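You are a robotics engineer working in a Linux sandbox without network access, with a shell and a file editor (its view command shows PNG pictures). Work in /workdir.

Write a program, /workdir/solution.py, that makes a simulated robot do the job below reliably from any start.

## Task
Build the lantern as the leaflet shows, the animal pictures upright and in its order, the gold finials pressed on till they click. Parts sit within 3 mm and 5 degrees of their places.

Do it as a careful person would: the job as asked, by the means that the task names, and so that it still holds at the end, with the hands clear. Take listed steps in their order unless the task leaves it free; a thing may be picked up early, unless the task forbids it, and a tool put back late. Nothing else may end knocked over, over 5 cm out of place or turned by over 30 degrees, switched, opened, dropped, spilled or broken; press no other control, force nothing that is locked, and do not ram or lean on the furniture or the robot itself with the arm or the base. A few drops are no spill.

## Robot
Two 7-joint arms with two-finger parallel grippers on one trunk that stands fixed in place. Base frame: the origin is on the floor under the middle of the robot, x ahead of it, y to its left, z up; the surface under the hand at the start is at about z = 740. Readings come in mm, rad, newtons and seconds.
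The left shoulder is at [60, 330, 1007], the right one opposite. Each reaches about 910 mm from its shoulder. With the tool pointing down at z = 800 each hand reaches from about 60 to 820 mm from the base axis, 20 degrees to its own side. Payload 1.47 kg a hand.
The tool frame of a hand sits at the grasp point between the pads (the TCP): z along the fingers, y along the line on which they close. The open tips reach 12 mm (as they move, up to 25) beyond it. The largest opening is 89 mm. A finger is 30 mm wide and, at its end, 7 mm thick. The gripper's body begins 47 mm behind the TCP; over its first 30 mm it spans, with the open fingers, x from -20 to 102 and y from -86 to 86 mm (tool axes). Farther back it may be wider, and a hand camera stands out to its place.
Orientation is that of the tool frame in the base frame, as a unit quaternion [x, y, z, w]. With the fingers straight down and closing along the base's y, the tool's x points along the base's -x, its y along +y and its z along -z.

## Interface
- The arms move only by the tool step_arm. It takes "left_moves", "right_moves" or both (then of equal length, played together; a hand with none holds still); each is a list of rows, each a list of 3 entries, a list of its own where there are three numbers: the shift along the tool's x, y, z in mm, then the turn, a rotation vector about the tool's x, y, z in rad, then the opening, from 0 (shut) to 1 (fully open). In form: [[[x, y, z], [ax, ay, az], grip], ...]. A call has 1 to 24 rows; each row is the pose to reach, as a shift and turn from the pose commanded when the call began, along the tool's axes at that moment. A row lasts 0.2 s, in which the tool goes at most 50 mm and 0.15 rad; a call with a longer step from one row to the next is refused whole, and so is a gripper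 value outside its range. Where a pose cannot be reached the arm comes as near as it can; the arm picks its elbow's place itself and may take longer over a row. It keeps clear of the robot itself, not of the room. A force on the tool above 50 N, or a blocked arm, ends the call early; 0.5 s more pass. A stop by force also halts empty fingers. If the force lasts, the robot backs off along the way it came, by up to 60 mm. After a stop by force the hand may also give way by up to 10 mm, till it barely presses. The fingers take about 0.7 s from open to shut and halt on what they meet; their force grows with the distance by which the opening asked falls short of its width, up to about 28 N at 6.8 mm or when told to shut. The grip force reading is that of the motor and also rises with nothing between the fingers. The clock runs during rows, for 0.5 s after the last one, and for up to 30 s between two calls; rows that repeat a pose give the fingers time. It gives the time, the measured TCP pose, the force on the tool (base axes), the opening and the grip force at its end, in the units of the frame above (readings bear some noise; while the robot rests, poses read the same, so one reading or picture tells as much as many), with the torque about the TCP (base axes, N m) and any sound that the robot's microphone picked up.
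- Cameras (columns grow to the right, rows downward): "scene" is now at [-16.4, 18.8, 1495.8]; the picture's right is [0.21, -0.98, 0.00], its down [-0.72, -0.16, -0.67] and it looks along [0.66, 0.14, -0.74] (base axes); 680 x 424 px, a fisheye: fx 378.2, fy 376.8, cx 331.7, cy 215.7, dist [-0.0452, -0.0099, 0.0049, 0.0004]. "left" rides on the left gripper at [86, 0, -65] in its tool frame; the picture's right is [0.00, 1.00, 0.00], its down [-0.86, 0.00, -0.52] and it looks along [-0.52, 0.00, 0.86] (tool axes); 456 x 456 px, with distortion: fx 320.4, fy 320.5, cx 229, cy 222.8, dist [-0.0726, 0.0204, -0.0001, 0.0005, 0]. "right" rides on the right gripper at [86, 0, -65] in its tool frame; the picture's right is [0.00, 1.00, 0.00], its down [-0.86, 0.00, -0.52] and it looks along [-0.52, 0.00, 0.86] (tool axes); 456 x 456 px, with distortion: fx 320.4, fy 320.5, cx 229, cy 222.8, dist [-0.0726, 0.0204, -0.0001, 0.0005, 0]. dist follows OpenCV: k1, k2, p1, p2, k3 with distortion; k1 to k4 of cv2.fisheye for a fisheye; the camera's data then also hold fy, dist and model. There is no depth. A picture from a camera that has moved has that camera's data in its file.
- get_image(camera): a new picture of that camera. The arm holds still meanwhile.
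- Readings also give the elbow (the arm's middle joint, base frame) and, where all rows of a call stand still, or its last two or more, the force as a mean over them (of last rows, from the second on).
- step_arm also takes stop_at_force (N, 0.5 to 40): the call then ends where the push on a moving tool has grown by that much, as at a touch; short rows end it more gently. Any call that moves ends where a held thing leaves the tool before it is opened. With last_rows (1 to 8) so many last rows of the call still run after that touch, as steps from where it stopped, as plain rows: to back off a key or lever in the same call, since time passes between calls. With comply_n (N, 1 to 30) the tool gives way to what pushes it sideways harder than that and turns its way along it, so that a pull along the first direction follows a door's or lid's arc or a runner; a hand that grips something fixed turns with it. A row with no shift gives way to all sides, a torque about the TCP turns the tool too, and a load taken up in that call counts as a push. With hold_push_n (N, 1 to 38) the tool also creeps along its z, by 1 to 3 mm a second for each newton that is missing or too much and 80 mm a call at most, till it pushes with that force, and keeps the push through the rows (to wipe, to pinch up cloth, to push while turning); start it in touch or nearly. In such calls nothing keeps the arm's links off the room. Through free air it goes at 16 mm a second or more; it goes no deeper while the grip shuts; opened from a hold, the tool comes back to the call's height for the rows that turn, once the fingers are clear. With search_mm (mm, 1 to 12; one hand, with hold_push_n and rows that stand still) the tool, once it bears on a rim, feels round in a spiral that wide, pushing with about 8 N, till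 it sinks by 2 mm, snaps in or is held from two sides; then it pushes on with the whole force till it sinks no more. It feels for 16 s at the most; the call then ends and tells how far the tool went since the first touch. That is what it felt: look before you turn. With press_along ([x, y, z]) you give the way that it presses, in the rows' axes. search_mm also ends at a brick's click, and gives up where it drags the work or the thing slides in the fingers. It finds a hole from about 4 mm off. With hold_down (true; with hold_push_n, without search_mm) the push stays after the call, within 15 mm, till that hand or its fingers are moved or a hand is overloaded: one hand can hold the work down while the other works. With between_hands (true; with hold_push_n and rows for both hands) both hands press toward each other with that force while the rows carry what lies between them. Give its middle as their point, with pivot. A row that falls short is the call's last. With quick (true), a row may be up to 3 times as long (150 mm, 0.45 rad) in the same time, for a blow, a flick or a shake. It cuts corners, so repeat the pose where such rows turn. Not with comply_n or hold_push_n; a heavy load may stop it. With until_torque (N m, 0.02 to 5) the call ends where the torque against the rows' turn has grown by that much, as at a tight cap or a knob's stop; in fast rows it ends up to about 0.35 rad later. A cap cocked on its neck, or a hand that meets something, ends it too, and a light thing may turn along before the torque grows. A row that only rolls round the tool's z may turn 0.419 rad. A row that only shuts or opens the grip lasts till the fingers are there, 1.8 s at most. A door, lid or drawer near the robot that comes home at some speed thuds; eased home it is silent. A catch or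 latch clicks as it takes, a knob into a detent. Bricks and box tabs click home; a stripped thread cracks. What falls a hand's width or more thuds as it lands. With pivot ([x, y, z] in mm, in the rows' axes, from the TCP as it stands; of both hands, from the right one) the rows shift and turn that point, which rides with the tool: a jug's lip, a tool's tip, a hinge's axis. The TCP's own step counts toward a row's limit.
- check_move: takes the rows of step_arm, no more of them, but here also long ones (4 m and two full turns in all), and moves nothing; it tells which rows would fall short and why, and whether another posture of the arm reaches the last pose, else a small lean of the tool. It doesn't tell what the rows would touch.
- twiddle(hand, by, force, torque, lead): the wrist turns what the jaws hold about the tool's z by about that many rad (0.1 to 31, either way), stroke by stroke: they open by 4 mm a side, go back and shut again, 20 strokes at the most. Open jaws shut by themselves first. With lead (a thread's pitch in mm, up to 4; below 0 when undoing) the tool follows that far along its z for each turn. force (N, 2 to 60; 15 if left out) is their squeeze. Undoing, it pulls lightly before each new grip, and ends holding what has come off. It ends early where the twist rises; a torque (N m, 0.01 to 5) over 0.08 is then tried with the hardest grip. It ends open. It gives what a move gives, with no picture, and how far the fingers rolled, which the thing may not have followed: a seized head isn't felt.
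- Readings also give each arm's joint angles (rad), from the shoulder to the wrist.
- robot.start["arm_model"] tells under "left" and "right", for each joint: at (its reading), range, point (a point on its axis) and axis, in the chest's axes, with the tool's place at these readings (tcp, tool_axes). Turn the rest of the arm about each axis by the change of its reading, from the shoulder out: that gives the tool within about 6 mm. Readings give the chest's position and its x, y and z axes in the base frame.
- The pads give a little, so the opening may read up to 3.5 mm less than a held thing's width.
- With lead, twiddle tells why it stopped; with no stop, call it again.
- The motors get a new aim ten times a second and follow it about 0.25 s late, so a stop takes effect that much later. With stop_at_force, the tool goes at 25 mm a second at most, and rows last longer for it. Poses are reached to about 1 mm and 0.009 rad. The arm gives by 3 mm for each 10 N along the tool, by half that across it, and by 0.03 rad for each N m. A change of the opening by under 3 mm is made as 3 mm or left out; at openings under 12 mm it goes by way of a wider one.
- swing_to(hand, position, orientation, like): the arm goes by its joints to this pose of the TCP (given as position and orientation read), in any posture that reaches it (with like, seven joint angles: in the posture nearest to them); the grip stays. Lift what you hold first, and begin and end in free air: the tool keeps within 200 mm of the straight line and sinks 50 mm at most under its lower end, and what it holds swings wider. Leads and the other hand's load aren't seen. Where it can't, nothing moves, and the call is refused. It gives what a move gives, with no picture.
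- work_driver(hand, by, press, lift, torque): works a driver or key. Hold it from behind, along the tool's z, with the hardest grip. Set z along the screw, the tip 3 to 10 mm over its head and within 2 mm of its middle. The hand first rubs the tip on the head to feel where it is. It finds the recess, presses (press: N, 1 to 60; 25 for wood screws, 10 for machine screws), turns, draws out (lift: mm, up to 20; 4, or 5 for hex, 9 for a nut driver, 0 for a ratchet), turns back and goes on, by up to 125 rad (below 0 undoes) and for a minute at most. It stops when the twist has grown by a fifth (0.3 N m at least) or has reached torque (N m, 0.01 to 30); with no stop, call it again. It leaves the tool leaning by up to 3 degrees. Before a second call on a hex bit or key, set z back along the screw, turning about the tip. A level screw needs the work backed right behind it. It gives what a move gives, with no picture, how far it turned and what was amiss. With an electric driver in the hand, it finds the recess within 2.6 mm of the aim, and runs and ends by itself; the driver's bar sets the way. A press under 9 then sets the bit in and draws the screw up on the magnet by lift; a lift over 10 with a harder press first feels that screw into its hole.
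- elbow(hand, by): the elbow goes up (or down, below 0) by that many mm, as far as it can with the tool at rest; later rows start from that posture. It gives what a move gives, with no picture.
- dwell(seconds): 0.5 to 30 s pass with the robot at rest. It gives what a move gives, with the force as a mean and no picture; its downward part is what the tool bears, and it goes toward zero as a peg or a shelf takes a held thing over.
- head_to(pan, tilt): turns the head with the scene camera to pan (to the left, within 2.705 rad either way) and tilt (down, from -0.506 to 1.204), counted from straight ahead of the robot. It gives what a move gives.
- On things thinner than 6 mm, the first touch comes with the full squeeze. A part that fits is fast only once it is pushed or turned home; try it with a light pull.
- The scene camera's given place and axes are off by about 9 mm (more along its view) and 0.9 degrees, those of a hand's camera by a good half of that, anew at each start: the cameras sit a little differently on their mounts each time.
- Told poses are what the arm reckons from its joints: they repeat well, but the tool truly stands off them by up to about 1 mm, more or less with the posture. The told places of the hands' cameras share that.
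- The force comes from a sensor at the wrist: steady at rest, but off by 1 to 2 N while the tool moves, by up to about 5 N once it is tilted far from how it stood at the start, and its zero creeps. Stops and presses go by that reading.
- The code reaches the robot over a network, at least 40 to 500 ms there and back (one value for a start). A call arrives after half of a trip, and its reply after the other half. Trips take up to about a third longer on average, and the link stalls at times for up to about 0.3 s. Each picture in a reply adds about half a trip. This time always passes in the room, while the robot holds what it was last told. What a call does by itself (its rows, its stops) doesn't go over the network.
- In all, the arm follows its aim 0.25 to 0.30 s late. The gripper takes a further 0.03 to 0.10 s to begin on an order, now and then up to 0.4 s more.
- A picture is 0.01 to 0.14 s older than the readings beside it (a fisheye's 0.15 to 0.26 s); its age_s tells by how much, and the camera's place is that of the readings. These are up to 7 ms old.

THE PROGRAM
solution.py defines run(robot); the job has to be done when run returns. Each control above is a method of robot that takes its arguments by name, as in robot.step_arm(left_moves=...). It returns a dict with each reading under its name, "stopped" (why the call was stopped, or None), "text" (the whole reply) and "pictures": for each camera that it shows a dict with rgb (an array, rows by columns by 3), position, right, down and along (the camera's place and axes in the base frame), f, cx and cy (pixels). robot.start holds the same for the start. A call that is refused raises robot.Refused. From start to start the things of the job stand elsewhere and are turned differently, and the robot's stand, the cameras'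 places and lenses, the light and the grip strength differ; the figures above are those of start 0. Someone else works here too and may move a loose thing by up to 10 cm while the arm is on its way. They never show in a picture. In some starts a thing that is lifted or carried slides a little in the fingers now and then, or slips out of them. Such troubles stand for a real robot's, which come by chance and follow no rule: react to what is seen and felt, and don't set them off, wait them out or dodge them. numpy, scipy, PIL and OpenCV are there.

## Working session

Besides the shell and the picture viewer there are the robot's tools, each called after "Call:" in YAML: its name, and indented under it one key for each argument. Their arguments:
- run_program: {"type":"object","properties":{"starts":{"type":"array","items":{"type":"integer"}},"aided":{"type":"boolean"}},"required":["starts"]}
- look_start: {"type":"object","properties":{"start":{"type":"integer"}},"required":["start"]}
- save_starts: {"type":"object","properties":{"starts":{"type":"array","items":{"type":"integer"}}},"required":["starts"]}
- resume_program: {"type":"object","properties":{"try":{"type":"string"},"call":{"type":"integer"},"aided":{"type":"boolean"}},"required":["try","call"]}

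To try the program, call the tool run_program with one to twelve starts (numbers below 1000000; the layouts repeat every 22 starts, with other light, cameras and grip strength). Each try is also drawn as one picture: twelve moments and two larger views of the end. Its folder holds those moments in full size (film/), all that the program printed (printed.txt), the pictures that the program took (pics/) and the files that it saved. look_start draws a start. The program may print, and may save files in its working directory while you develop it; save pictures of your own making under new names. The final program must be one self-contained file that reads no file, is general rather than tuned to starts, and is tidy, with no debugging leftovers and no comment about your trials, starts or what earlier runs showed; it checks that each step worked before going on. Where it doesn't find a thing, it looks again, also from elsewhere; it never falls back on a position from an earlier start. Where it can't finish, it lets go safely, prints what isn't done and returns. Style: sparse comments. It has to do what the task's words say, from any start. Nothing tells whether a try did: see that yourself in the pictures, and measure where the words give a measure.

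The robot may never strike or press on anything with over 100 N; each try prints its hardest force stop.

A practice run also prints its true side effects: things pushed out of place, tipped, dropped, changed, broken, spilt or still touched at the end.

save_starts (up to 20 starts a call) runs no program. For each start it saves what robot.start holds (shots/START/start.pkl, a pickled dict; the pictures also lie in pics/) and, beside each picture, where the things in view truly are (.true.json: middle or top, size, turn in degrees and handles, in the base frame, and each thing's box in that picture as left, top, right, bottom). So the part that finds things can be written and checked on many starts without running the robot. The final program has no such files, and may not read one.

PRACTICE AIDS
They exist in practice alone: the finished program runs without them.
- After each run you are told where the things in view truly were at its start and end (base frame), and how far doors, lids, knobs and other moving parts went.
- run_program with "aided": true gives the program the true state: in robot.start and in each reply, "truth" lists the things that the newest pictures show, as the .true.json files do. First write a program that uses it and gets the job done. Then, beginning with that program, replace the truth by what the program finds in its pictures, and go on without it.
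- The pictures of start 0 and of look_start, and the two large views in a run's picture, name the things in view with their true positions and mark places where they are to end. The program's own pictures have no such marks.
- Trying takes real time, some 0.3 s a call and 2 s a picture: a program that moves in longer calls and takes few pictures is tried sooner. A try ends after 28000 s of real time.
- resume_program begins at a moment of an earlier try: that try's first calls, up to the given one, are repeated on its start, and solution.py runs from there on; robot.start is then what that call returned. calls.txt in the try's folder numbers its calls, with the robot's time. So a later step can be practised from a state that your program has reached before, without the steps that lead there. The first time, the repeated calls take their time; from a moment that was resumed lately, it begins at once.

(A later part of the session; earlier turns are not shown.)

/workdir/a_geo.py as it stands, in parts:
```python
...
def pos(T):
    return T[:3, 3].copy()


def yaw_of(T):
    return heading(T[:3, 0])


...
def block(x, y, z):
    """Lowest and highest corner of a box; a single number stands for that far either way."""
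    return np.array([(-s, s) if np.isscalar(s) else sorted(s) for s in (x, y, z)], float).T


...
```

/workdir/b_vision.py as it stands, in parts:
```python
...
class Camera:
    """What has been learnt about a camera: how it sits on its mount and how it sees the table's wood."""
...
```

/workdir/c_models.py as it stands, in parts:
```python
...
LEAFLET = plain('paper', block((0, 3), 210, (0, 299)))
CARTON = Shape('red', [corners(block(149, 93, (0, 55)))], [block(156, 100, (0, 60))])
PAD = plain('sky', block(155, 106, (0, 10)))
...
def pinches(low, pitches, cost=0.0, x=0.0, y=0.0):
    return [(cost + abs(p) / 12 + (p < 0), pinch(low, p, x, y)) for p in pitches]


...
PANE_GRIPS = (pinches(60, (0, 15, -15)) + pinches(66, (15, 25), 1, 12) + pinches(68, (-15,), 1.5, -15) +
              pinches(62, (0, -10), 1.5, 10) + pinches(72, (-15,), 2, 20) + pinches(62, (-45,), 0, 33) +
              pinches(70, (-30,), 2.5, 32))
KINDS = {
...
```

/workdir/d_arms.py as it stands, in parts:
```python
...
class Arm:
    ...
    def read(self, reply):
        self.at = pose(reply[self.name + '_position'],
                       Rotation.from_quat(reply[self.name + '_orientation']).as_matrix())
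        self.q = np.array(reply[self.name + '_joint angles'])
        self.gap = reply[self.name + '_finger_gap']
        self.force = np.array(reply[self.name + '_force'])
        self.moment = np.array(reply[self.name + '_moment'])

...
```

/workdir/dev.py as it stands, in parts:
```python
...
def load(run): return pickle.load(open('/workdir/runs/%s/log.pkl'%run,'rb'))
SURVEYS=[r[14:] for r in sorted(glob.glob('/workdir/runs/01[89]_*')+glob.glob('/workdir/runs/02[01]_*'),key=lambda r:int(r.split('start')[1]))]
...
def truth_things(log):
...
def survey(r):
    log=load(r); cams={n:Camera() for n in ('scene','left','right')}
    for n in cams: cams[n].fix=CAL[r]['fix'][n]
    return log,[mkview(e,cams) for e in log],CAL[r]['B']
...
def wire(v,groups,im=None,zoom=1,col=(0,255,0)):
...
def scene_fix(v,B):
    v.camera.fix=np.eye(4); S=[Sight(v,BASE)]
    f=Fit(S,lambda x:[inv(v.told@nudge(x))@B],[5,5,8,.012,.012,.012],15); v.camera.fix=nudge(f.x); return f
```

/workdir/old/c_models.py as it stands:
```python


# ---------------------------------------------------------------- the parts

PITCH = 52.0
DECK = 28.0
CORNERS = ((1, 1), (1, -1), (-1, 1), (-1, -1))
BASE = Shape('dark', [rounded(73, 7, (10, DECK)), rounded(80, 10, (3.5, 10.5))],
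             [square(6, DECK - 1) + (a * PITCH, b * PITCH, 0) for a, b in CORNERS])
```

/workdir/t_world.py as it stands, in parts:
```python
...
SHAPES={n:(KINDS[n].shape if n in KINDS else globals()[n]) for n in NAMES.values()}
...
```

```bash
cd /workdir && cat dev.py t_world.py t_plan.py x_util.py mk.sh lg.sh
```

```text
import pickle,glob,sys,os,json
import numpy as np
from montage import mont
for f in ('a_geo.py','b_vision.py','c_models.py','d_arms.py','e_world.py','f_plan.py'):
    if os.path.exists('/workdir/'+f): exec(compile(open('/workdir/'+f).read().replace('found = np.vstack(found)','self.found = found = np.vstack(found)'),f,'exec'))
np.set_printoptions(precision=2,suppress=True,linewidth=170)
def load(run): return pickle.load(open('/workdir/runs/%s/log.pkl'%run,'rb'))
SURVEYS=[r[14:] for r in sorted(glob.glob('/workdir/runs/01[89]_*')+glob.glob('/workdir/runs/02[01]_*'),key=lambda r:int(r.split('start')[1]))]
def bgr(view,gamma=0.7): return (255*(np.clip(view.rgb[...,::-1],0,255)/255)**gamma).astype(np.uint8).copy()
def upright(view,im): return im if view.fisheye else im[::-1,::-1].copy()
def draw(sights,Ts,zoom=3,pad=20,crop=True,reach=3):
    view=sights[0].view; im=cv2.resize(bgr(view),None,fx=zoom,fy=zoom,interpolation=cv2.INTER_CUBIC); alluv=[np.zeros((0,2))]
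    for s,T in zip(sights,Ts):
        M=inv(view.T)@T; s.measure(M,reach)
        if not len(s.points): continue
        uv=view.pixels(apply(M,s.points)); r=s.errors(M); alluv.append(uv)
        for p,d,w in zip(uv,r,s.weight):
            c=(0,255,0) if abs(d)<0.6 and w>0.1 else (0,255,255) if abs(d)<1.2 and w>0.1 else (255,0,255) if w>0.1 else (255,128,0)
            cv2.circle(im,tuple(np.rint((p+0.5)*zoom-0.5).astype(int)),0 if zoom<3 else 1,c,-1)
    uv=np.vstack(alluv)
    if crop and len(uv):
        a=np.maximum((uv.min(0)-pad)*zoom,0).astype(int); b=((uv.max(0)+pad)*zoom).astype(int)
        im=im[a[1]:b[1],a[0]:b[0]]
    return upright(view,im)
def mkview(e,cams):
    p=e['pic']
    if e['hand']=='scene':
        told=pose(p['position'],rot(rotvec(np.column_stack([p['right'],p['down'],p['along']]))))
    else: told=e['at']@MOUNT
    hands=[]
    for n,T,g in (('left',e['L'],e['gaps'][0]),('right',e['R'],e['gaps'][1])):
        hands.append((finger_blocks(g)+([] if n==e['hand'] else BODY),T))
    return View(p,told,cams[e['hand']],hands)
def things_of(log):
    seen={}
    for e in log:
        t=e.get('truth')
        if t:
            for u in (t['things'] if isinstance(t,dict) else t): seen[(u['name'],tuple(u['centre']))]=u
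    return list(seen.values())
def repoint(s,shape):
    a,b=shape.points[s.found[:,:2].T.astype(int)]; s.points=a+(b-a)*s.found[:,2:3]
CAL=pickle.load(open('/workdir/cal2.pkl','rb'))
def truth_things(log):
    out=[]
    for t in things_of(log):
        n=t['name']; c=np.array(t['centre']); y=rad(t['yaw'])
        sh=PANES[n.split()[0]] if 'pane' in n and 'stand' not in n else {'electric candle':CANDLE,'fret rail':RAIL,'gold finial':FINIAL,'grooved post':POST,'lantern roof':ROOF,'top frame':FRAME}.get(n)
        if sh is None: continue
        T=level(c,y)
        if sh is FINIAL: T=T@turn(-np.pi/2*EY)
        out.append((n.split()[0] if 'pane' in n else n.split()[1],sh,T@shift(z=-t['size'][2]/2)))
    return out
def survey(r):
    log=load(r); cams={n:Camera() for n in ('scene','left','right')}
    for n in cams: cams[n].fix=CAL[r]['fix'][n]
    return log,[mkview(e,cams) for e in log],CAL[r]['B']
def rect(v,O,ex,ey,xr,yr,s=4,grid=10,gamma=0.6):
    xs=np.arange(xr[0],xr[1],1/s); ys=np.arange(yr[0],yr[1],1/s)
    X,Y=np.meshgrid(xs,ys); P=O+X[...,None]*ex+Y[...,None]*ey
    uv=v.project(P.reshape(-1,3)).reshape(X.shape+(2,)).astype(np.float32)
    im=cv2.remap(bgr(v,gamma),uv[...,0],uv[...,1],cv2.INTER_CUBIC); g=im.copy()
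    for a in range(int(np.ceil(xr[0]/grid))*grid,int(xr[1]),grid):
        c=int(round((a-xr[0])*s)); cv2.line(g,(c,0),(c,9999),(255,128,0) if a else (0,255,0),1); cv2.putText(im,str(a),(c+1,im.shape[0]-4),0,0.36,(0,0,255),1)
    for a in range(int(np.ceil(yr[0]/grid))*grid,int(yr[1]),grid):
        c=int(round((a-yr[0])*s)); cv2.line(g,(0,c),(9999,c),(255,128,0) if a else (0,255,0),1); cv2.putText(im,str(a),(1,c-2),0,0.36,(0,0,255),1)
    return cv2.addWeighted(im,0.75,g,0.25,0)
def wire(v,groups,im=None,zoom=1,col=(0,255,0)):
    im=cv2.resize(bgr(v),None,fx=zoom,fy=zoom,interpolation=cv2.INTER_CUBIC) if im is None else im
    for blocks,T in groups:
        for b in blocks:
            C=apply(inv(v.T)@T,corners(b))
            for i in range(8):
                for k in (1,2,4):
                    if not i&k:
                        P=C[i]+(C[i|k]-C[i])*np.linspace(0,1,12)[:,None]; P=P[(P[:,2]>5)&(np.hypot(P[:,0],P[:,1])<(1.2 if not v.fisheye else 3)*P[:,2])]
                        if len(P)>1: cv2.polylines(im,[np.rint((v.pixels(P)+0.5)*zoom-0.5).astype(np.int32)],False,col,1)
    return im
def scene_fix(v,B):
    v.camera.fix=np.eye(4); S=[Sight(v,BASE)]
    f=Fit(S,lambda x:[inv(v.told@nudge(x))@B],[5,5,8,.012,.012,.012],15); v.camera.fix=nudge(f.x); return f
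from dev import *
import time
NAMES={id(k.shape):n for n,k in KINDS.items()}; NAMES.update({id(globals()[n]):n for n in('BASE','LEAFLET','CARTON','PAD','RACK','STAND','REST')})
SHAPES={n:(KINDS[n].shape if n in KINDS else globals()[n]) for n in NAMES.values()}
def one(r):
    t=time.time(); log,V,B=survey(r); scene_fix(V[0],B); W=World(); W.find_table(V[0]); W.add(BASE,B)
    W.survey([V[i] for i in (0,1,2,3,4,10,11)])
    tr=truth_things(log); bad=[]
    for n,sh,T in tr:
        d=min([norm(apply(T,sh.middle)-x.middle) for x in W.things if x.shape is sh]+[999])
        if d>5: bad.append((n,round(d)))
    print(r,'%.0fs'%(time.time()-t),len(W.things),bad,flush=True)
    return W.low,W.high,[(NAMES[id(x.shape)],x.T) for x in W.things]
if __name__=='__main__':
    from multiprocessing import Pool
    cv2.setNumThreads(1)
    pickle.dump(Pool(int(sys.argv[1])).map(one,SURVEYS,1),open('worlds.pkl','wb'))
from t_world import *
st=pickle.load(open('/workdir/shots/0/start.pkl','rb'))
class FakeRobot: start=st
def setup(i):
    lo,hi,th=pickle.load(open('worlds.pkl','rb'))[i]
    W=World(); W.low,W.high=lo,hi
    for n,T in th: W.add(SHAPES[n],T)
    return W,Bot(FakeRobot())
def desc(kind,h):
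    k=[i for i,g in enumerate(kind.grips) if g[1] is h[0].grip][0]
    return '%s%d:%.0f+%.0f'%(h[0].arm.name[0].upper(),k,h[0].cost,h[1].cost)
def one(i):
    W,bot=setup(i); B=W.things[0].T; out=[]; t0=time.time()
    for name,kind in KINDS.items():
        parts=[t for t in W.things if t.shape is kind.shape]; places=[B@P for P in kind.places]; s=''
        while places and parts:
            try:
                part,j,h=plan(W,bot.arms,kind,parts,places); d=desc(kind,h)+('>'+desc(kind,h[2:]) if h[2:] else '')
                s+=' '+(d if h[2:] or h[0].cost+h[1].cost>2.5 else d[:2])
            except Trouble:
                part,j=parts[0],0; s+=' FAIL(%d,%d,%d)'%(*pos(part.T)[:2],len(Room(W,bot.arms,W.groups(part)).holds(kind,part.T)))
            parts.remove(part); part.T=places.pop(j)
        out.append(name[:3]+s)
    return '%s (%d,%d) %.0fs '%(SURVEYS[i][-3:],*pos(B)[:2],time.time()-t0)+'|'.join(out)
if __name__=='__main__':
    from multiprocessing import Pool
    cv2.setNumThreads(1)
    for o in Pool(int(sys.argv[1])).imap(one,[int(a) for a in sys.argv[2:]] or range(22)): print(o,flush=True)


import pickle
LOG=[]
class X:
    def __init__(s,robot):
        np.set_printoptions(precision=2,suppress=True,linewidth=150)
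        if 'arm_model' not in robot.start:
            st=pickle.load(open('/workdir/shots/0/start.pkl','rb')); robot.start['arm_model']=st['arm_model']
        s.bot=Bot(robot); s.L,s.R=s.bot.arms; s.out=open('log.txt','w')
        orig=s.bot.call
        def call(name,**kw):
            r=orig(name,**kw)
            if name!='get_image':
                A=s.R if ('right_moves' in kw or kw.get('hand')=='right') else s.L
                opts={k:v for k,v in kw.items() if k not in('left_moves','right_moves','hand','position','orientation','like')}
                s.P('  ',s.n,name,A.name,opts,'t',r['time_s'],'p',pos(A.at),'F',A.force,'M',A.moment,'gap',A.gap,r[A.name+'_grasp_force'],r['stopped'] or '',s.extra(r))
            s.n+=1
            return r
        s.n=1
        s.bot.call=call
    def extra(s,r):
        return ' | '.join(l for l in r['text'].split('\n') if l and not l.startswith(('left_','right_','time_s','chest','head')))[:400]
    def P(s,*a): print(*a,file=s.out,flush=True)
    def shot(s,cam,tag):
        s.bot.call('dwell',seconds=0.5)
        r=s.bot.call('get_image',camera=cam)
        A=s.R if cam=='right' else s.L
        LOG.append(dict(tag=tag,hand=cam,pic=r['pictures'][cam],at=A.at,q=A.q,gap=A.gap,L=s.L.at,R=s.R.at,gaps=(s.L.gap,s.R.gap),truth=r.get('truth')))
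        pickle.dump(LOG,open('log.pkl','wb'))
        return r
    def truth(s,r,name):
        t=r['truth']; t=t['things'] if isinstance(t,dict) else t
        return [x for x in t if name in x['name']]
    def eye(s,t,d,yaw,pitch,roll=0,off=0):
        return from_above(t,rad(yaw),rad(pitch),rad(roll))@shift(-86+0.5175*d,off,65-0.8557*d)
    def settle(s,A,T,lead=(0,0,0)):
        cmd=T
        for i in range(2):
            A.send([cmd,cmd,cmd]); A.aim=cmd
            e=apply(T,lead)-apply(A.at,lead); w=rotvec(T[:3,:3]@A.at[:3,:3].T)
            s.P('settle',e,np.degrees(w))
            if norm(e)<0.8: break
            cmd=shift(*e)@cmd
    def down(s,A,dz,force=6,row=3,d=-EZ):
        n=int(min(24,np.ceil(dz/row))); T=A.aim
        return A.send([shift(*(d*dz*k/n))@T for k in range(1,n+1)]+[shift(*(d*dz))@T]*(n<24),stop_at_force=force)
    def pick(s,A,G,opening,tag,up=70,back=None):
        A.grip(opening)
        pre=raised(G,up) if back is None else G@shift(z=-back)
        hi=raised(pre,max(0,1040-pre[2,3]))
        if A.chain.posture(hi) is None: hi=raised(pre,max(0,980-pre[2,3]))
        A.swing(hi); A.move(pre); s.shot(A.name,tag+' pre')
        A.aim=pre; d=pos(G)-pos(pre); s.down(A,norm(d),6,10,unit(d)); s.settle(A,G)
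        A.grip(0); A.aim=G
        A.move(raised(G,40),step=10); A.move(hi); s.shot(A.name,tag+' held')
    def put(s,A,G,opening,tag,up=25,lead=(0,0,0),hi=1060,over=4,force=6):
        pre=raised(G,up); H=raised(pre,max(10,hi-pre[2,3]))
        A.swing(H); A.move(pre); s.settle(A,pre,lead); s.shot(A.name,tag+' above')
        z=A.aim
        r=s.down(A,up+over,force); s.P('>>>',tag,'short by',A.at[2,3]-G[2,3])
        s.shot(A.name,tag+' in')
        A.grip(opening); A.grip(opening); A.move(raised(A.aim,60),step=15); s.shot(A.name,tag+' done'); A.move(H)
#!/bin/bash
cat "$@" > solution.py
#!/bin/bash
sed -e 's/stopped in row \([0-9]*\) (\(left\|right\) hand): the force on the tool changed by as.*/STOP \1/' -e 's/\(left\|right\) joints allow[^]]*\]//g' runs/$1/log.txt | cut -c1-${2:-200}
```

```bash
cd /workdir && cat t_fing2.py e8.py; sed -n 1,60p e5.py; cat e6.py
```

```text
from dev import *
mode=sys.argv[1]
cal=pickle.load(open('cal.pkl','rb'))
def pads(p,gap=88.8):
    px,pz,pr,mx,mz,mr,y0,y1,y2=p
    def plate(x,z,r,ys):
        t=np.linspace(0,np.pi/2,5)
        arc=np.c_[x-r+r*np.cos(t),z-r+r*np.sin(t)]
        ring=np.vstack([arc,arc*(-1,1),[(x,z-30),(-x,z-30)]])
        return np.vstack([np.c_[ring[:,0],np.full(len(ring),y),ring[:,1]] for y in ys])
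    h=gap/2
    S=[plate(px,pz,pr,(h+y0,h+y1)),plate(mx,mz,mr,(h+y1,h+y2))]
    return Shape('dark',S+[s*(1,-1,1) for s in S],[])
def base(p):
    return Shape('dark',[rounded(p[0],p[1],(10,p[2])),rounded(p[3],p[4],(p[5],p[6]))],[],[square(p[7],p[8])+(a*52,b*52,0) for a,b in CORNERS])
p0=vec(14.05,12.18,3.2,15.2,13.2,3.8,0.1,1.95,7, 73,7,28,80,10,3.5,10.5,6,27); ps=vec(*[1.5]*6,.3,1,1,*[2]*9)
P=[]
for r in SURVEYS:
    log=load(r); cams={n:Camera() for n in ('scene','left','right')}
    V=[mkview(e,cams) for e in log]
    for v,e in zip(V,log):
        p=e['pic']
        if mode=='told': v.told=pose(p['position'],rot(rotvec(np.column_stack([p['right'],p['down'],p['along']]))))
    for name in ('left','right'):
        cam=cams[name]
        VV=[v for v,e in zip(V,log) if e['hand']==name and e['tag'] in('base','top')]
        B=cal[r]['B'].copy(); B[:3,:3]=np.eye(3); B[2,3]=740
        P.append([r,name,cam,VV,B,None])
p=p0.copy(); n0=len(p)
for it in range(5):
    H=np.eye(n0); g=(p-p0)/ps; rows=[]
    for item in P:
        r,name,cam,VV,B,x=item
        FS=[]
        for v in VV[-3:]:
            s=Sight(v,pads(p[:9])); s.screens=Boxes([([block(30,90,(-40,-12)),block(30,(52.5,90),(-40,1)),block(30,(-52.5,-90),(-40,1))],v.told@inv(MOUNT))]); FS.append(s)
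        BS=[Sight(v,base(p[9:])) for v in VV]; S=FS+BS
        sig=vec(5,5,8,.008,.008,.008,2,2,.6,.003,*[0.35]*3*len(BS))
        def poses(x):
            C=nudge(x[:6]); Bx=level(pos(B)+x[6:9],x[9])
            return [inv(MOUNT@C)]*len(FS)+[inv(shift(*x[10+3*i:13+3*i])@s.view.told@C)@Bx for i,s in enumerate(BS)]
        if x is None:
            f=Fit(FS,lambda x:[inv(MOUNT@nudge(x))]*3,sig[:6],(30,20,12,8,5,3)); x0=np.r_[f.x,np.zeros(len(sig)-6)]
            x=x0+Fit(S,lambda y:poses(x0+y),sig,(8,5,3,2)).x
        for s,M in zip(S,poses(x)): s.measure(M,2)
        def err(x,q):
            if q is not None:
                a,b=pads(q[:9]),base(q[9:])
                for s in FS: repoint(s,a)
                for s in BS: repoint(s,b)
            return np.concatenate([s.errors(M) for s,M in zip(S,poses(x))])
        Jg=np.column_stack([err(x,p+0.01*ps*d) for d in np.eye(n0)]); e=err(x,p); Jg=(Jg-e[:,None])/0.01
        Jl=np.column_stack([(err(x+0.01*sig*d,None)-e)/0.01 for d in np.eye(len(x))])
        w=np.concatenate([s.weight for s in S])/(1+(e/0.7)**2)**2*2
        A=np.linalg.inv(Jl.T@(Jl*w[:,None])+np.eye(len(x))); C=Jl.T@(Jg*w[:,None]); b=Jl.T@(w*e)+x/sig
        H+=Jg.T@(Jg*w[:,None])-C.T@A@C; g+=Jg.T@(w*e)-C.T@A@b; rows.append((A,C,b,sig,e)); item[5]=x
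    dp=-np.linalg.solve(H,g); p=p+dp*ps
    for item,(A,C,b,sig,e) in zip(P,rows): item[5]=item[5]-A@(b+C@dp)*sig
    X=np.array([i[5][:10] for i in P])
    print(it,p,np.median(np.abs(np.concatenate([r[4] for r in rows]))),'view rms',np.sqrt(np.mean(np.concatenate([i[5][10:] for i in P])**2)).round(3))
X[:,[3,4,5,9]]=np.degrees(X[:,[3,4,5,9]]); print(np.sqrt(np.diag(np.linalg.inv(H)))*ps)
for k in (0,1): print(X[k::2].mean(0),X[k::2].std(0))
nom=np.array([np.round(pos(i[4])[:2]/10)*10 for i in P]); d=np.array([pos(i[4])[:2]+i[5][6:8] for i in P])-nom
print('xy err',d[::2].mean(0),d[::2].std(0),d[1::2].mean(0),d[1::2].std(0))
if mode=='tool':
    for r,name,cam,VV,B,x in P:
        cal[r]['fix'][name]=nudge(x[:6])
        if name=='left': cal[r]['B']=level(pos(B)+x[6:9],x[9])
    pickle.dump(cal,open('cal2.pkl','wb'))
def run(robot):
    x=X(robot); L,R,P=x.L,x.R,x.P
    L.move(raised(L.aim,1100-L.aim[2,3]))
    R.move(raised(R.aim,1100-R.aim[2,3]))
    def sw(A,T):
        try: A.swing(T); return True
        except Exception as e: P('REFUSED',A.name,pos(T),str(e)[:200]); return False
    RP=from_above((300,-350,1100),0); LP=from_above((260,540,1100),rad(45))
    sw(R,RP); sw(L,LP)
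    x.bot.call('head_to',pan=0.15,tilt=0.85)
    r=x.shot('scene','scene'); v=View(r['pictures']['scene'])
    f=search(v,BASE,740,[0],lambda p:(p[:,0]>380)&(p[:,0]<750)&(p[:,1]>-100)&(p[:,1]<330))
    P(f[:2]); B=pos(f[0][1])+(0,0,28)
    def top(px,py,yaw): return x.eye((px,py,740),450,yaw,31)
    for p in ((420,600,40),(680,560,20),(720,230,0),(420,200,0)):
        if sw(L,top(*p)): x.shot('left','top')
    for d,yaw,pitch in ((260,0,31),(250,100,10),(250,-100,10),(330,0,5)):
        if sw(L,x.eye(B,d,yaw,pitch)): x.shot('left','base')
    if sw(L,from_above((B[0]+50,B[1]+40,1090),rad(-25),rad(58))): x.shot('left','leaflet')
    sw(L,top(420,300,0)); sw(L,LP)
    for p in ((430,-220,0),(700,-200,0)):
        if sw(R,top(*p)): x.shot('right','top')
    for d,yaw,pitch,roll in ((280,45,35,0),(270,-45,25,20),(270,120,25,-20)):
        T=x.eye(B,d,yaw,pitch,roll)
        if R.chain.posture(T) is None: P('NOIK',d,yaw); continue
        if sw(R,T): x.shot('right','base')
    sw(R,top(430,-220,0)); sw(R,RP)
    x.bot.call('head_to',pan=0.0,tilt=-0.4); x.bot.call('get_image',camera='left'); x.bot.call('get_image',camera='right'); x.bot.call('get_image',camera='scene')
def tips(p,yaw,pitch): return from_above(p,yaw,pitch)@shift(z=-25)
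def run(robot):
    x=X(robot); L,R,P=x.L,x.R,x.P
    L.opening=0; R.opening=89
    B=vec(540.2,200,740)
    T=L.aim
    L.send([raised(T,-2.5)]*3); x.bot.call('dwell',seconds=0.5); L.aim=raised(T,-2.5)
    L.send([raised(T,3)]*2); L.aim=raised(T,3)
    L.send([shift(y=1.2)@raised(T,3)]*3); L.aim=shift(y=1.2)@raised(T,3)
    x.down(L,30); P('>>>',L.at[2,3]-895)
    L.grip(22); L.grip(22); L.move(raised(L.aim,100))
    x.pick(R,from_above((617,-308,771),rad(125-180)),30,'railR')
    x.put(R,from_above((350,0,771),rad(0)),30,'railR',up=15,hi=950)
    R.swing(from_above((400,-330,1060),rad(0)))
    x.pick(L,from_above((350,0,771),0),30,'rail')
    G=from_above(B+52*EY+(0,0,28+96+31),0)
    x.put(L,G,22,'rail',up=52,lead=(0,0,31),hi=1000)
    gF=from_above((-50.5,0,26),rad(90))
    x.pick(L,level((483,436,756),rad(-99+90))@gF,55,'frame')
    x.put(L,level(B+(0,0,148),0)@gF,45,'frame',up=30,lead=(0,0,26),hi=1000)
    x.pick(L,from_above((413,271,767),rad(123)),36,'finial')
    x.put(L,from_above((350,100,767),rad(142-10)),36,'finial',up=15,hi=900,over=1)
    L.grip(89)
    L.swing(x.eye((350,100,749),130,-48,31))
    x.shot('left','lying')
    x.bot.call('dwell',seconds=5)
    r=x.shot('left','lying'); P(r.get('truth'))
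    L.swing(x.eye((350,100,749),130,42,0)); x.shot('left','lying side')
    L.swing(x.eye((350,100,749),130,132,-20)); x.shot('left','lying end')
    L.move(raised(L.aim,150))
    L.swing(x.eye((540,200,900),180,0,31)); x.shot('left','top')
    L.swing(x.eye((540,200,900),180,90,-20)); x.shot('left','top')
    L.swing(x.eye((396,673,770),170,0,31)); x.shot('left','roof')
    L.swing(x.eye((396,673,770),170,-90,-25)); x.shot('left','roof')
def run(robot):
    x=X(robot); L,R,P=x.L,x.R,x.P
    L.opening=89; R.opening=89
    B=vec(540.2,200,740)
    al=rad(60)
    # finial frame: z = axis, x = up while lying
    zt=vec(-np.cos(al),0,-np.sin(al)); xt=vec(np.sin(al),0,-np.cos(al))
    g=pose(vec(-7.5,0,10)+15*xt-25*zt,np.column_stack([xt,cross(zt,xt),zt]))
    L.swing(from_above((396,673,1000),rad(-90)))
    x.pick(L,from_above((351,100,767),rad(132)),36,'finial')
    x.put(L,from_above((380,30,767),rad(105)),36,'finial',up=15,hi=1000,over=1)
    a=vec(np.cos(rad(105)),np.sin(rad(105)),0)
    F=pose(vec(380,30,749)-12.5*a,np.column_stack([EZ,cross(a,EZ),a]))
    G=F@g; P(G,L.chain.posture(G),L.chain.posture(raised(G,250)))
    L.swing(from_above((380,100,1000),rad(-75)))
    L.grip(36); L.swing(raised(G,250)); L.move(raised(G,50)); x.shot('left','pre'); P(L.q)
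    x.down(L,50,5); x.shot('left','at'); L.grip(0); L.move(raised(G,30),step=10); x.shot('left','held'); L.move(raised(G,280))
    G=level(B+(-52,52,157),rad(90))@g
    L.swing(raised(G,100)); L.move(raised(G,20)); x.settle(L,raised(G,20)); x.shot('left','above')
    x.down(L,22,5,2); P('>>>',L.at[2,3]-G[2,3]); x.shot('left','in')
    L.grip(28); L.grip(28); x.shot('left','open'); L.move(raised(L.aim,50),step=10); x.shot('left','done')
    L.grip(0)
    T=from_above(B+(-52,52,157+25+25+15),rad(90)); L.move(T); x.shot('left','prepress')
    x.down(L,20,4,2); P('>>> touch',L.at[2,3]-25-897)
    r=L.send([L.aim]*5,hold_push_n=36); P(r['text'][-400:]); P('>>> pressed',L.at[2,3]-25-897)
    L.move(raised(L.aim,40)); r=x.shot('left','pressed'); P(x.truth(r,'finial'))
    L.swing(from_above((396,673,1000),rad(4)))
    x.pick(L,from_above((396,673,808),rad(4)),45,'roof')
    x.put(L,from_above(B+(0,0,157-8+68),0),40,'roof',up=30,lead=(0,0,68),hi=1020,over=6)
    r=x.shot('left','end'); P(x.truth(r,'roof'))
```

```bash
cd /workdir && cat > t_rail.py <<'EOF'
from t_world import *
worlds=pickle.load(open('worlds.pkl','rb'))
ims=[]
for i in (10,16):
    r=SURVEYS[i]; log,V,B=survey(r); scene_fix(V[0],B)
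    lo,hi,th=worlds[i]
    print(r,[(np.round(pos(T)),round(np.degrees(yaw_of(T)))) for n,T in th if n=='rail'])
    print([(np.round(pos(T)),round(np.degrees(yaw_of(T)))) for n,sh,T in truth_things(log) if n=='rail'])
    ims.append(wire(V[0],[(SHAPES[n].blocks,T) for n,T in th if n in('rail','CARTON')],zoom=2)[100:750,100:1300])
cv2.imwrite('pics/t.png',np.vstack(ims))
EOF
OMP_NUM_THREADS=1 python3 t_rail.py
```

```text
020_start230 [(array([684.,  72., 740.]), 68), (array([ 729., -300.,  740.]), 89), (array([478., -29., 740.]), 166), (array([ 387., -113.,  740.]), 152)]
[(array([378.,  -4., 740.]), 72), (array([ 385., -113.,  740.]), -27), (array([683.,  71., 740.]), 68), (array([475., -29., 740.]), 166)]
021_start236 [(array([522., -61., 740.]), 63), (array([396., -99., 740.]), 23), (array([ 723., -484.,  740.]), 88), (array([388., 163., 740.]), 110)]
[(array([397., -97., 740.]), 23), (array([522., -62., 740.]), -117), (array([389., 162., 740.]), -69), (array([ 850., -191.,  740.]), 82)]
```

View /workdir/pics/t.png

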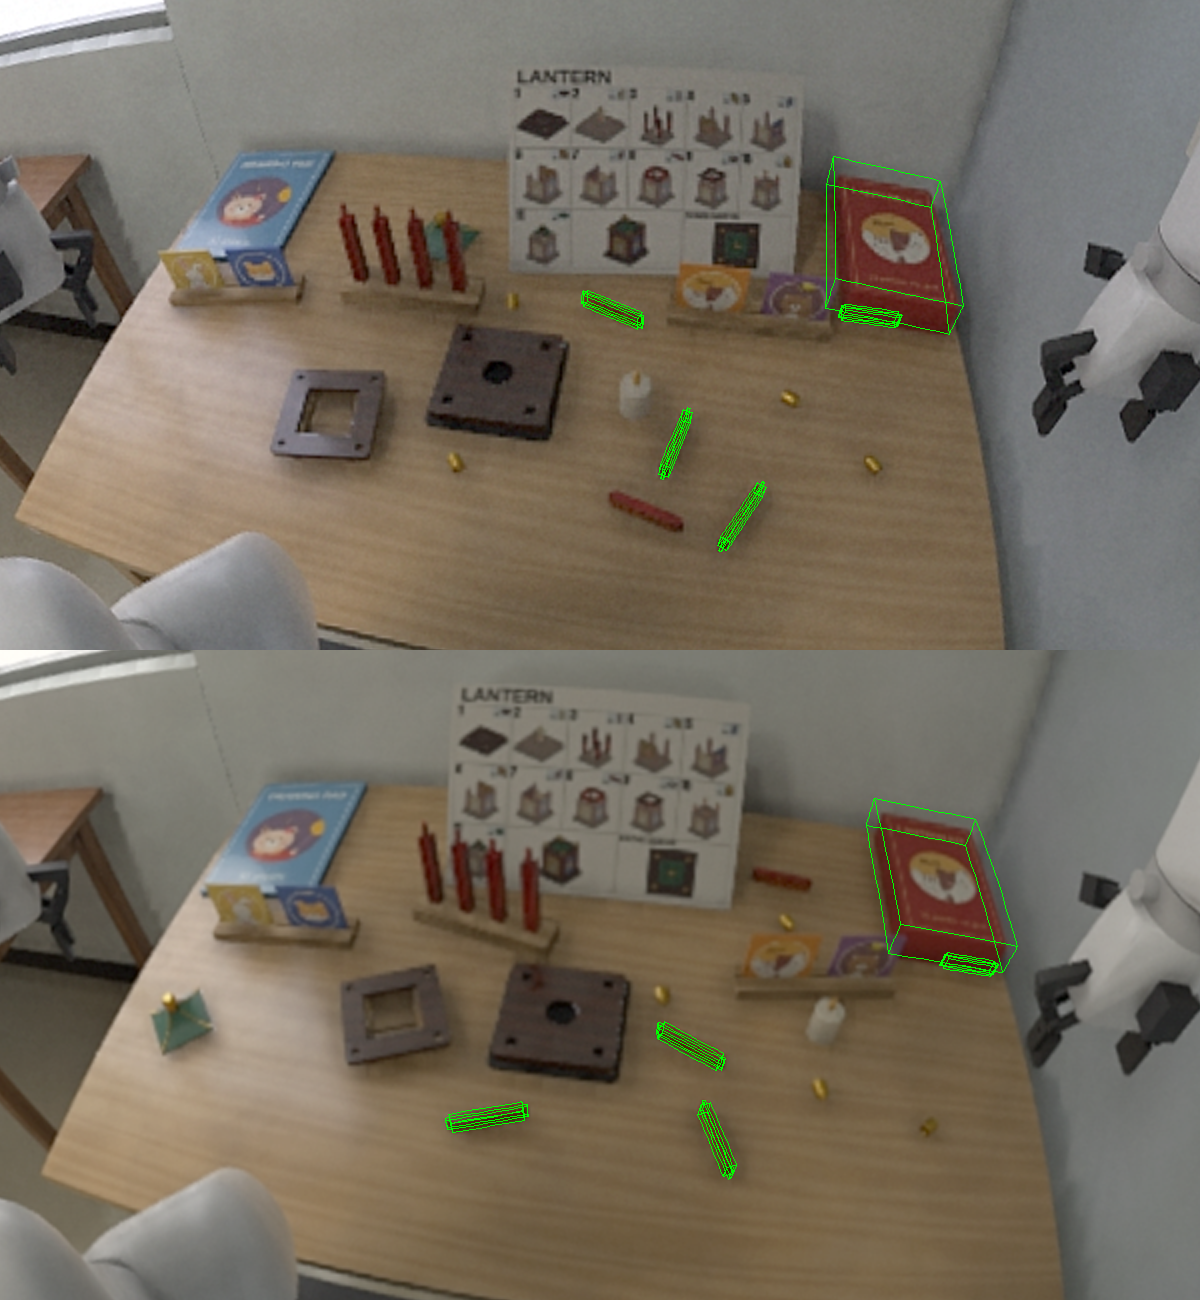

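```bash
cd /workdir && python3 - <<'EOF'
import re
s=open('c_models.py').read()
s=s.replace("[block(156, 100, (0, 60))])","[block(156, 100, (0, 60)), block(178, 115, (0, 12))])")
s=s.replace("""pinches(62, (0, -10), 1.5, 10) + pinches(72, (-15,), 2, 20) + pinches(62, (-45,), 0, 33) +
              pinches(70, (-30,), 2.5, 32))""","""pinches(62, (0, -10), 1.5, 10) + pinches(72, (-15,), 2, 20) + pinches(62, (-45,), 0, 33) +
              pinches(70, (-30,), 2.5, 32) + pinches(74, (-30,), 5, 42) + pinches(76, (-10,), 5, 14))""")
open('c_models.py','w').write(s)
EOF
export OMP_NUM_THREADS=1 OPENBLAS_NUM_THREADS=1; (python3 t_world.py 2 > /tmp/world.txt 2>&1; python3 t_plan.py 2 > /tmp/plan.txt 2>&1) &
sleep 1; python3 - <<'EOF'
import pickle
st=pickle.load(open('/workdir/shots/0/start.pkl','rb')); print(list(st.keys()))
EOF
grep -h -i "snap\|heard" runs/01*/log.txt | cut -c1-400 | head; ls runs | tail -3; ls runs/015_start0
```

```text
['stopped', 'text', 'time_s', 'left_position', 'left_orientation', 'left_force', 'left_moment', 'left_finger_gap', 'left_grasp_force', 'left_joint angles', 'left_elbow', 'right_position', 'right_orientation', 'right_force', 'right_moment', 'right_finger_gap', 'right_grasp_force', 'right_joint angles', 'right_elbow', 'chest position', 'chest axes', 'head pan, tilt', 'pictures', 'arm_model']
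   62 step_arm left {'hold_push_n': 36} t 919.8 p [492.5 251.6 946.2] F [-8.   2.5 34.9] M [-0.14  0.2  -0.03] gap 0.0 22.4  left joints allow a turn about the tool's z of: [4.712, -1.222] | heard: snap
heard: snap
021_start239
021_start240
021_start241
calls.txt
film
film.png
log.pkl
log.txt
pics
printed.txt
solution.py
```

```bash
cd /workdir && ./lg.sh 015_start0 220 | head -50; python3 - <<'EOF'
import pickle
for r in ('010','011','012','013','015'):
    log=pickle.load(open('/workdir/runs/%s_start0/log.pkl'%r,'rb')); print(r,[(i,e['tag']) for i,e in enumerate(log)])
EOF
```

```text
   1 swing_to left {} t 828.0 p [ 396.   672.9 1000.5] F [ 0.3  0.8 -0.1] M [-0.14  0.05  0.  ] gap 88.4 0.1  
   2 step_arm left {} t 829.3 p [ 395.9  672.9 1000.2] F [ 0.8  0.8 -0.2] M [-0.13  0.12  0.  ] gap 35.6 0.1  
   3 swing_to left {} t 836.2 p [ 350.6  100.  1040. ] F [0.4 0.9 0.1] M [-0.16  0.06  0.  ] gap 35.6 0.0  
   4 step_arm left {} t 838.0 p [351.  100.6 837. ] F [0.2 0.9 0.2] M [-0.15  0.03  0.  ] gap 35.6 0.1  
   5 dwell left {'seconds': 0.5} t 839.2 p [351.  100.4 837.3] F [0.5 0.9 0.2] M [-0.16  0.08  0.01] gap 35.6 0.0  
   7 step_arm left {'stop_at_force': 6} t 843.2 p [351.3 100.1 767. ] F [0.  1.  0.4] M [-0.16  0.    0.  ] gap 35.6 0.1  
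   8 step_arm left {} t 844.6 p [351.4 100.  767.2] F [0.1 1.  0.3] M [-0.17  0.03 -0.01] gap 35.6 0.0  
settle [-0.4  0.  -0.2] [-0.1   0.05 -0.1 ]
   9 step_arm left {} t 845.7 p [351.3 100.  767.2] F [0.3 1.  0.2] M [-0.16  0.06  0.01] gap 17.3 27.7  
   10 step_arm left {} t 847.3 p [350.4 100.3 807.6] F [0.1 0.8 0.3] M [-0.12  0.02  0.  ] gap 17.3 28.6  
   11 step_arm left {} t 849.2 p [ 351.7  100.2 1039.3] F [ 0.2  1.  -0.5] M [-0.16  0.03 -0.01] gap 17.3 27.3  
   12 dwell left {'seconds': 0.5} t 850.4 p [ 351.8  100.1 1039.7] F [0.4 1.1 0. ] M [-0.18  0.06 -0.01] gap 17.3 27.8  
   14 swing_to left {} t 852.1 p [ 380.3   29.5 1000.4] F [0.3 0.5 0.3] M [-0.09  0.03 -0.01] gap 17.3 28.2  
   15 step_arm left {} t 853.9 p [379.7  29.5 782.6] F [ 0.4  0.9 -0.2] M [-0.16  0.08  0.  ] gap 17.3 27.7  
   16 step_arm left {} t 855.2 p [380.4  30.4 782. ] F [0.4 0.9 0. ] M [-0.15  0.06  0.  ] gap 17.3 28.0  
settle [-0.4 -0.4  0. ] [-0.03 -0.41  0.05]
   17 dwell left {'seconds': 0.5} t 856.4 p [380.4  30.4 782. ] F [0.3 1.2 0. ] M [-0.19  0.05  0.  ] gap 17.3 28.1  
   19 step_arm left {'stop_at_force': 6} t 858.8 p [380.6  30.5 767.2] F [-0.8  2.   3.3] M [-0.13  0.05  0.01] gap 17.3 28.2  
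>>> finial short by 0.20000000000004547
   20 dwell left {'seconds': 0.5} t 860.0 p [380.7  30.4 767.2] F [-0.7  2.1  3.1] M [-0.17  0.03  0.  ] gap 17.3 28.1  
   22 step_arm left {} t 861.9 p [380.6  30.4 765.9] F [-0.1  1.2  0.3] M [-0.2   0.    0.01] gap 35.6 0.0  
   23 step_arm left {} t 862.8 p [380.6  30.3 766. ] F [0.1 1.1 0.3] M [-0.19  0.02  0.01] gap 35.6 0.1  
   24 step_arm left {} t 864.4 p [379.7  30.9 826.2] F [0.1 1.1 0.3] M [-0.18  0.02 -0.01] gap 35.6 0.0  
   25 dwell left {'seconds': 0.5} t 865.6 p [379.8  30.8 825.9] F [0.1 1.  0.6] M [-0.16  0.03 -0.01] gap 35.6 0.1  
   27 step_arm left {} t 867.4 p [379.5  29.9 998.6] F [-0.1  0.8 -0.1] M [-0.14  0.    0.  ] gap 35.3 0.1  
[[  0.13  -0.97   0.22 376.98]
 [ -0.48  -0.26  -0.84  41.25]
 [  0.87   0.    -0.5  766.99]
 [  0.     0.     0.     1.  ]] [ 0.45  0.29 -0.01  2.63  2.16  0.92 -2.93] [ 0.57 -0.53 -0.04  2.69  1.43  0.64 -1.87]
   28 swing_to left {} t 872.1 p [ 380.1  100.1 1000.2] F [ 0.2  0.9 -0.1] M [-0.17  0.03  0.  ] gap 35.6 0.1  
   29 step_arm left {} t 873.0 p [ 380.1  100.  1000.2] F [0.1 0.8 0. ] M [-0.15  0.02  0.  ] gap 35.6 0.0  
   30 swing_to left {} t 875.6 p [ 377.5   41.2 1017.5] F [ 2.7 -0.2 -0.4] M [-0.08  0.2  -0.33] gap 35.6 0.0  
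   31 step_arm left {} t 877.5 p [377.4  41.5 817.3] F [ 2.5  0.  -0.7] M [-0.12  0.18 -0.33] gap 35.6 0.0  
   32 dwell left {'seconds': 0.5} t 878.7 p [377.1  41.3 817.6] F [ 2.7 -0.1 -1.2] M [-0.17  0.18 -0.34] gap 35.6 0.2  
[ 0.56  0.09 -0.09  2.69  2.08  0.84 -2.77]
   34 step_arm left {'stop_at_force': 5} t 883.3 p [377.2  41.1 767.4] F [ 2.7 -0.3 -1. ] M [-0.13  0.2  -0.34] gap 35.6 0.1  
   35 dwell left {'seconds': 0.5} t 884.5 p [377.2  41.1 767.6] F [ 2.6 -0.1 -0.8] M [-0.12  0.19 -0.33] gap 35.6 0.1  
   37 step_arm left {} t 886.2 p [377.2  41.1 767.5] F [ 2.5  0.1 -0.9] M [-0.14  0.18 -0.33] gap 17.3 27.8  
   38 step_arm left {} t 887.5 p [376.6  41.1 797.1] F [ 2.2 -0.1 -1.1] M [-0.15  0.15 -0.28] gap 17.3 27.8  
   39 dwell left {'seconds': 0.5} t 888.7 p [377.2  41.6 797.3] F [ 2.3  0.  -1.2] M [-0.17  0.15 -0.29] gap 17.3 28.0  
   41 step_arm left {} t 891.0 p [ 376.7   41.3 1047. ] F [ 2.5 -0.3 -1. ] M [-0.13  0.18 -0.31] gap 17.3 27.2  
   42 swing_to left {} t 895.4 p [ 487.7  270.  1021.2] F [ 1.7  0.9 -0.6] M [-0.17  0.23 -0.13] gap 17.3 27.6  
   43 step_arm left {} t 896.6 p [488.6 270.2 941.8] F [ 2.1  0.9 -0.1] M [-0.13  0.27 -0.15] gap 17.3 28.2  
   44 step_arm left {} t 897.9 p [488.5 270.1 941.5] F [ 1.8  0.8 -0.5] M [-0.15  0.25 -0.15] gap 17.3 27.9  
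settle [-0.3  -0.11 -0.35] [ 0.08 -0.08  0.02]
   45 dwell left {'seconds': 0.5} t 899.1 p [488.5 270.1 941.5] F [ 1.8  0.8 -0.4] M [-0.14  0.24 -0.14] gap 17.3 27.8  
   47 step_arm left {'stop_at_force': 5} t 902.5 p [489.  270.3 923.5] F [1.7 1.  0. ] M [-0.14  0.26 -0.15] gap 17.3 27.8 STOP 12
>>> 2.349364905389052
   48 dwell left {'seconds': 0.5} t 903.7 p [489.1 270.3 923.5] F [ 1.6  0.7 -0.4] M [-0.11  0.24 -0.13] gap 17.3 27.8  
   50 step_arm left {} t 905.2 p [489.1 270.3 923.5] F [ 2.2  0.7 -0.6] M [-0.14  0.29 -0.17] gap 27.5 0.2  
010 [(0, 'side'), (1, 'back89'), (2, 'back45'), (3, 'back30'), (4, 'back15'), (5, 'back0'), (6, 'front'), (7, 'prepost'), (8, 'prepost2'), (9, 'gripped'), (10, 'lifted'), (11, 'post_mid'), (12, 'post_bottom'), (13, 'post_top'), (14, 'pre'), (15, 'in'), (16, 'open'), (17, 'top'), (18, 'top'), (19, 'top'), (20, 'top'), (21, 'top')]
011 [(0, 'candle pre'), (1, 'candle held'), (2, 'candle above'), (3, 'candle in'), (4, 'candle done'), (5, 'post pre'), (6, 'post held'), (7, 'post above'), (8, 'post in'), (9, 'post done'), (10, 'post pre'), (11, 'post held'), (12, 'post above'), (13, 'post in'), (14, 'post done'), (15, 'post pre'), (16, 'post held'), (17, 'post above'), (18, 'post in'), (19, 'post done'), (20, 'post pre'), (21, 'post held'), (22, 'post above'), (23, 'post in'), (24, 'post done'), (25, 'rabbit pre'), (26, 'rabbit held'), (27, 'paneA'), (28, 'paneB'), (29, 'rabbit above'), (30, 'rabbit in'), (31, 'rabbit done'), (32, 'dog pre'), (33, 'dog held'), (34, 'dog above'), (35, 'dog in'), (36, 'dog done')]
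012 [(0, 'cat pre'), (1, 'cat held'), (2, 'hand far'), (3, 'hand near'), (4, 'hand at'), (5, 'both'), (6, 'passed'), (7, 'cat above'), (8, 'cat in'), (9, 'cat done'), (10, 'bear pre'), (11, 'bear held'), (12, 'hand far'), (13, 'hand near'), (14, 'hand at'), (15, 'both'), (16, 'passed'), (17, 'bear above'), (18, 'bear in'), (19, 'bear done'), (20, 'rail pre'), (21, 'rail held'), (22, 'rail above'), (23, 'rail in'), (24, 'rail done'), (25, 'rail pre'), (26, 'rail held'), (27, 'rail above'), (28, 'rail in'), (29, 'rail done'), (30, 'railR pre'), (31, 'railR held'), (32, 'railR above'), (33, 'railR in'), (34, 'railR done'), (35, 'rail pre'), (36, 'rail held'), (37, 'rail above'), (38, 'rail in'), (39, 'rail done'), (40, 'railR pre'), (41, 'railR held'), (42, 'railR above'), (43, 'railR in'), (44, 'railR done'), (45, 'rail pre'), (46, 'rail held'), (47, 'rail above'), (48, 'rail in'), (49, 'rail done'), (50, 'frame pre'), (51, 'frame held'), (52, 'frame above'), (53, 'frame in'), (54, 'frame done'), (55, 'finial pre')]
013 [(0, 'railR pre'), (1, 'railR held'), (2, 'railR above'), (3, 'railR in'), (4, 'railR done'), (5, 'rail pre'), (6, 'rail held'), (7, 'rail above'), (8, 'rail in'), (9, 'rail done'), (10, 'frame pre'), (11, 'frame held'), (12, 'frame above'), (13, 'frame in'), (14, 'frame done'), (15, 'finial pre'), (16, 'finial held'), (17, 'finial above'), (18, 'finial in'), (19, 'finial done'), (20, 'lying'), (21, 'lying'), (22, 'lying side'), (23, 'lying end'), (24, 'top'), (25, 'top'), (26, 'roof'), (27, 'roof')]
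015 [(0, 'finial pre'), (1, 'finial held'), (2, 'finial above'), (3, 'finial in'), (4, 'finial done'), (5, 'pre'), (6, 'at'), (7, 'held'), (8, 'above'), (9, 'in'), (10, 'open'), (11, 'done'), (12, 'prepress')]
```

```bash
cd /workdir && cat montage.py && python3 - <<'EOF'
from dev import *
cams={n:Camera() for n in ('scene','left','right')}
ims=[]
for r,idx in (('011',(20,22,24,32,34,36)),('012',(13,17,20,22,24,50)),('013',(12,14)),('015',(5,8,11,12))):
    log=load(r+'_start0')
    for i in idx:
        e=log[i]; im=cv2.resize((255*(np.clip(e['pic']['rgb'][...,::-1],0,255)/255)**0.7).astype(np.uint8)[::-1,::-1],(300,300),interpolation=cv2.INTER_AREA).copy()
        cv2.putText(im,e['tag'],(4,14),0,0.5,(0,255,0),1); ims.append(im)
cv2.imwrite('pics/t.png',np.vstack([np.hstack(ims[k:k+6]) for k in (0,6,12)]))
print(log[0].keys())
EOF
```

```text
import sys, cv2, numpy as np
def mont(files, out, cols, scale=1.0, labels=None):
    ims=[cv2.imread(f) if isinstance(f,str) else f for f in files]
    ims=[cv2.resize(i,None,fx=scale,fy=scale,interpolation=cv2.INTER_CUBIC) for i in ims]
    h=max(i.shape[0] for i in ims); w=max(i.shape[1] for i in ims)
    rows=(len(ims)+cols-1)//cols
    M=np.zeros((rows*h,cols*w,3),np.uint8)
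    for k,i in enumerate(ims):
        r,c=divmod(k,cols); M[r*h:r*h+i.shape[0],c*w:c*w+i.shape[1]]=i
        lab=labels[k] if labels else (files[k].split('/')[-1][:-4] if isinstance(files[k],str) else str(k))
        cv2.putText(M,str(lab),(c*w+4,r*h+16),0,0.5,(0,255,255),1)
    cv2.imwrite(out,M)
if __name__=='__main__':
    mont(sys.argv[4:],sys.argv[1],int(sys.argv[2]),float(sys.argv[3]))
dict_keys(['tag', 'hand', 'pic', 'at', 'q', 'gap', 'L', 'R', 'gaps', 'truth'])
```

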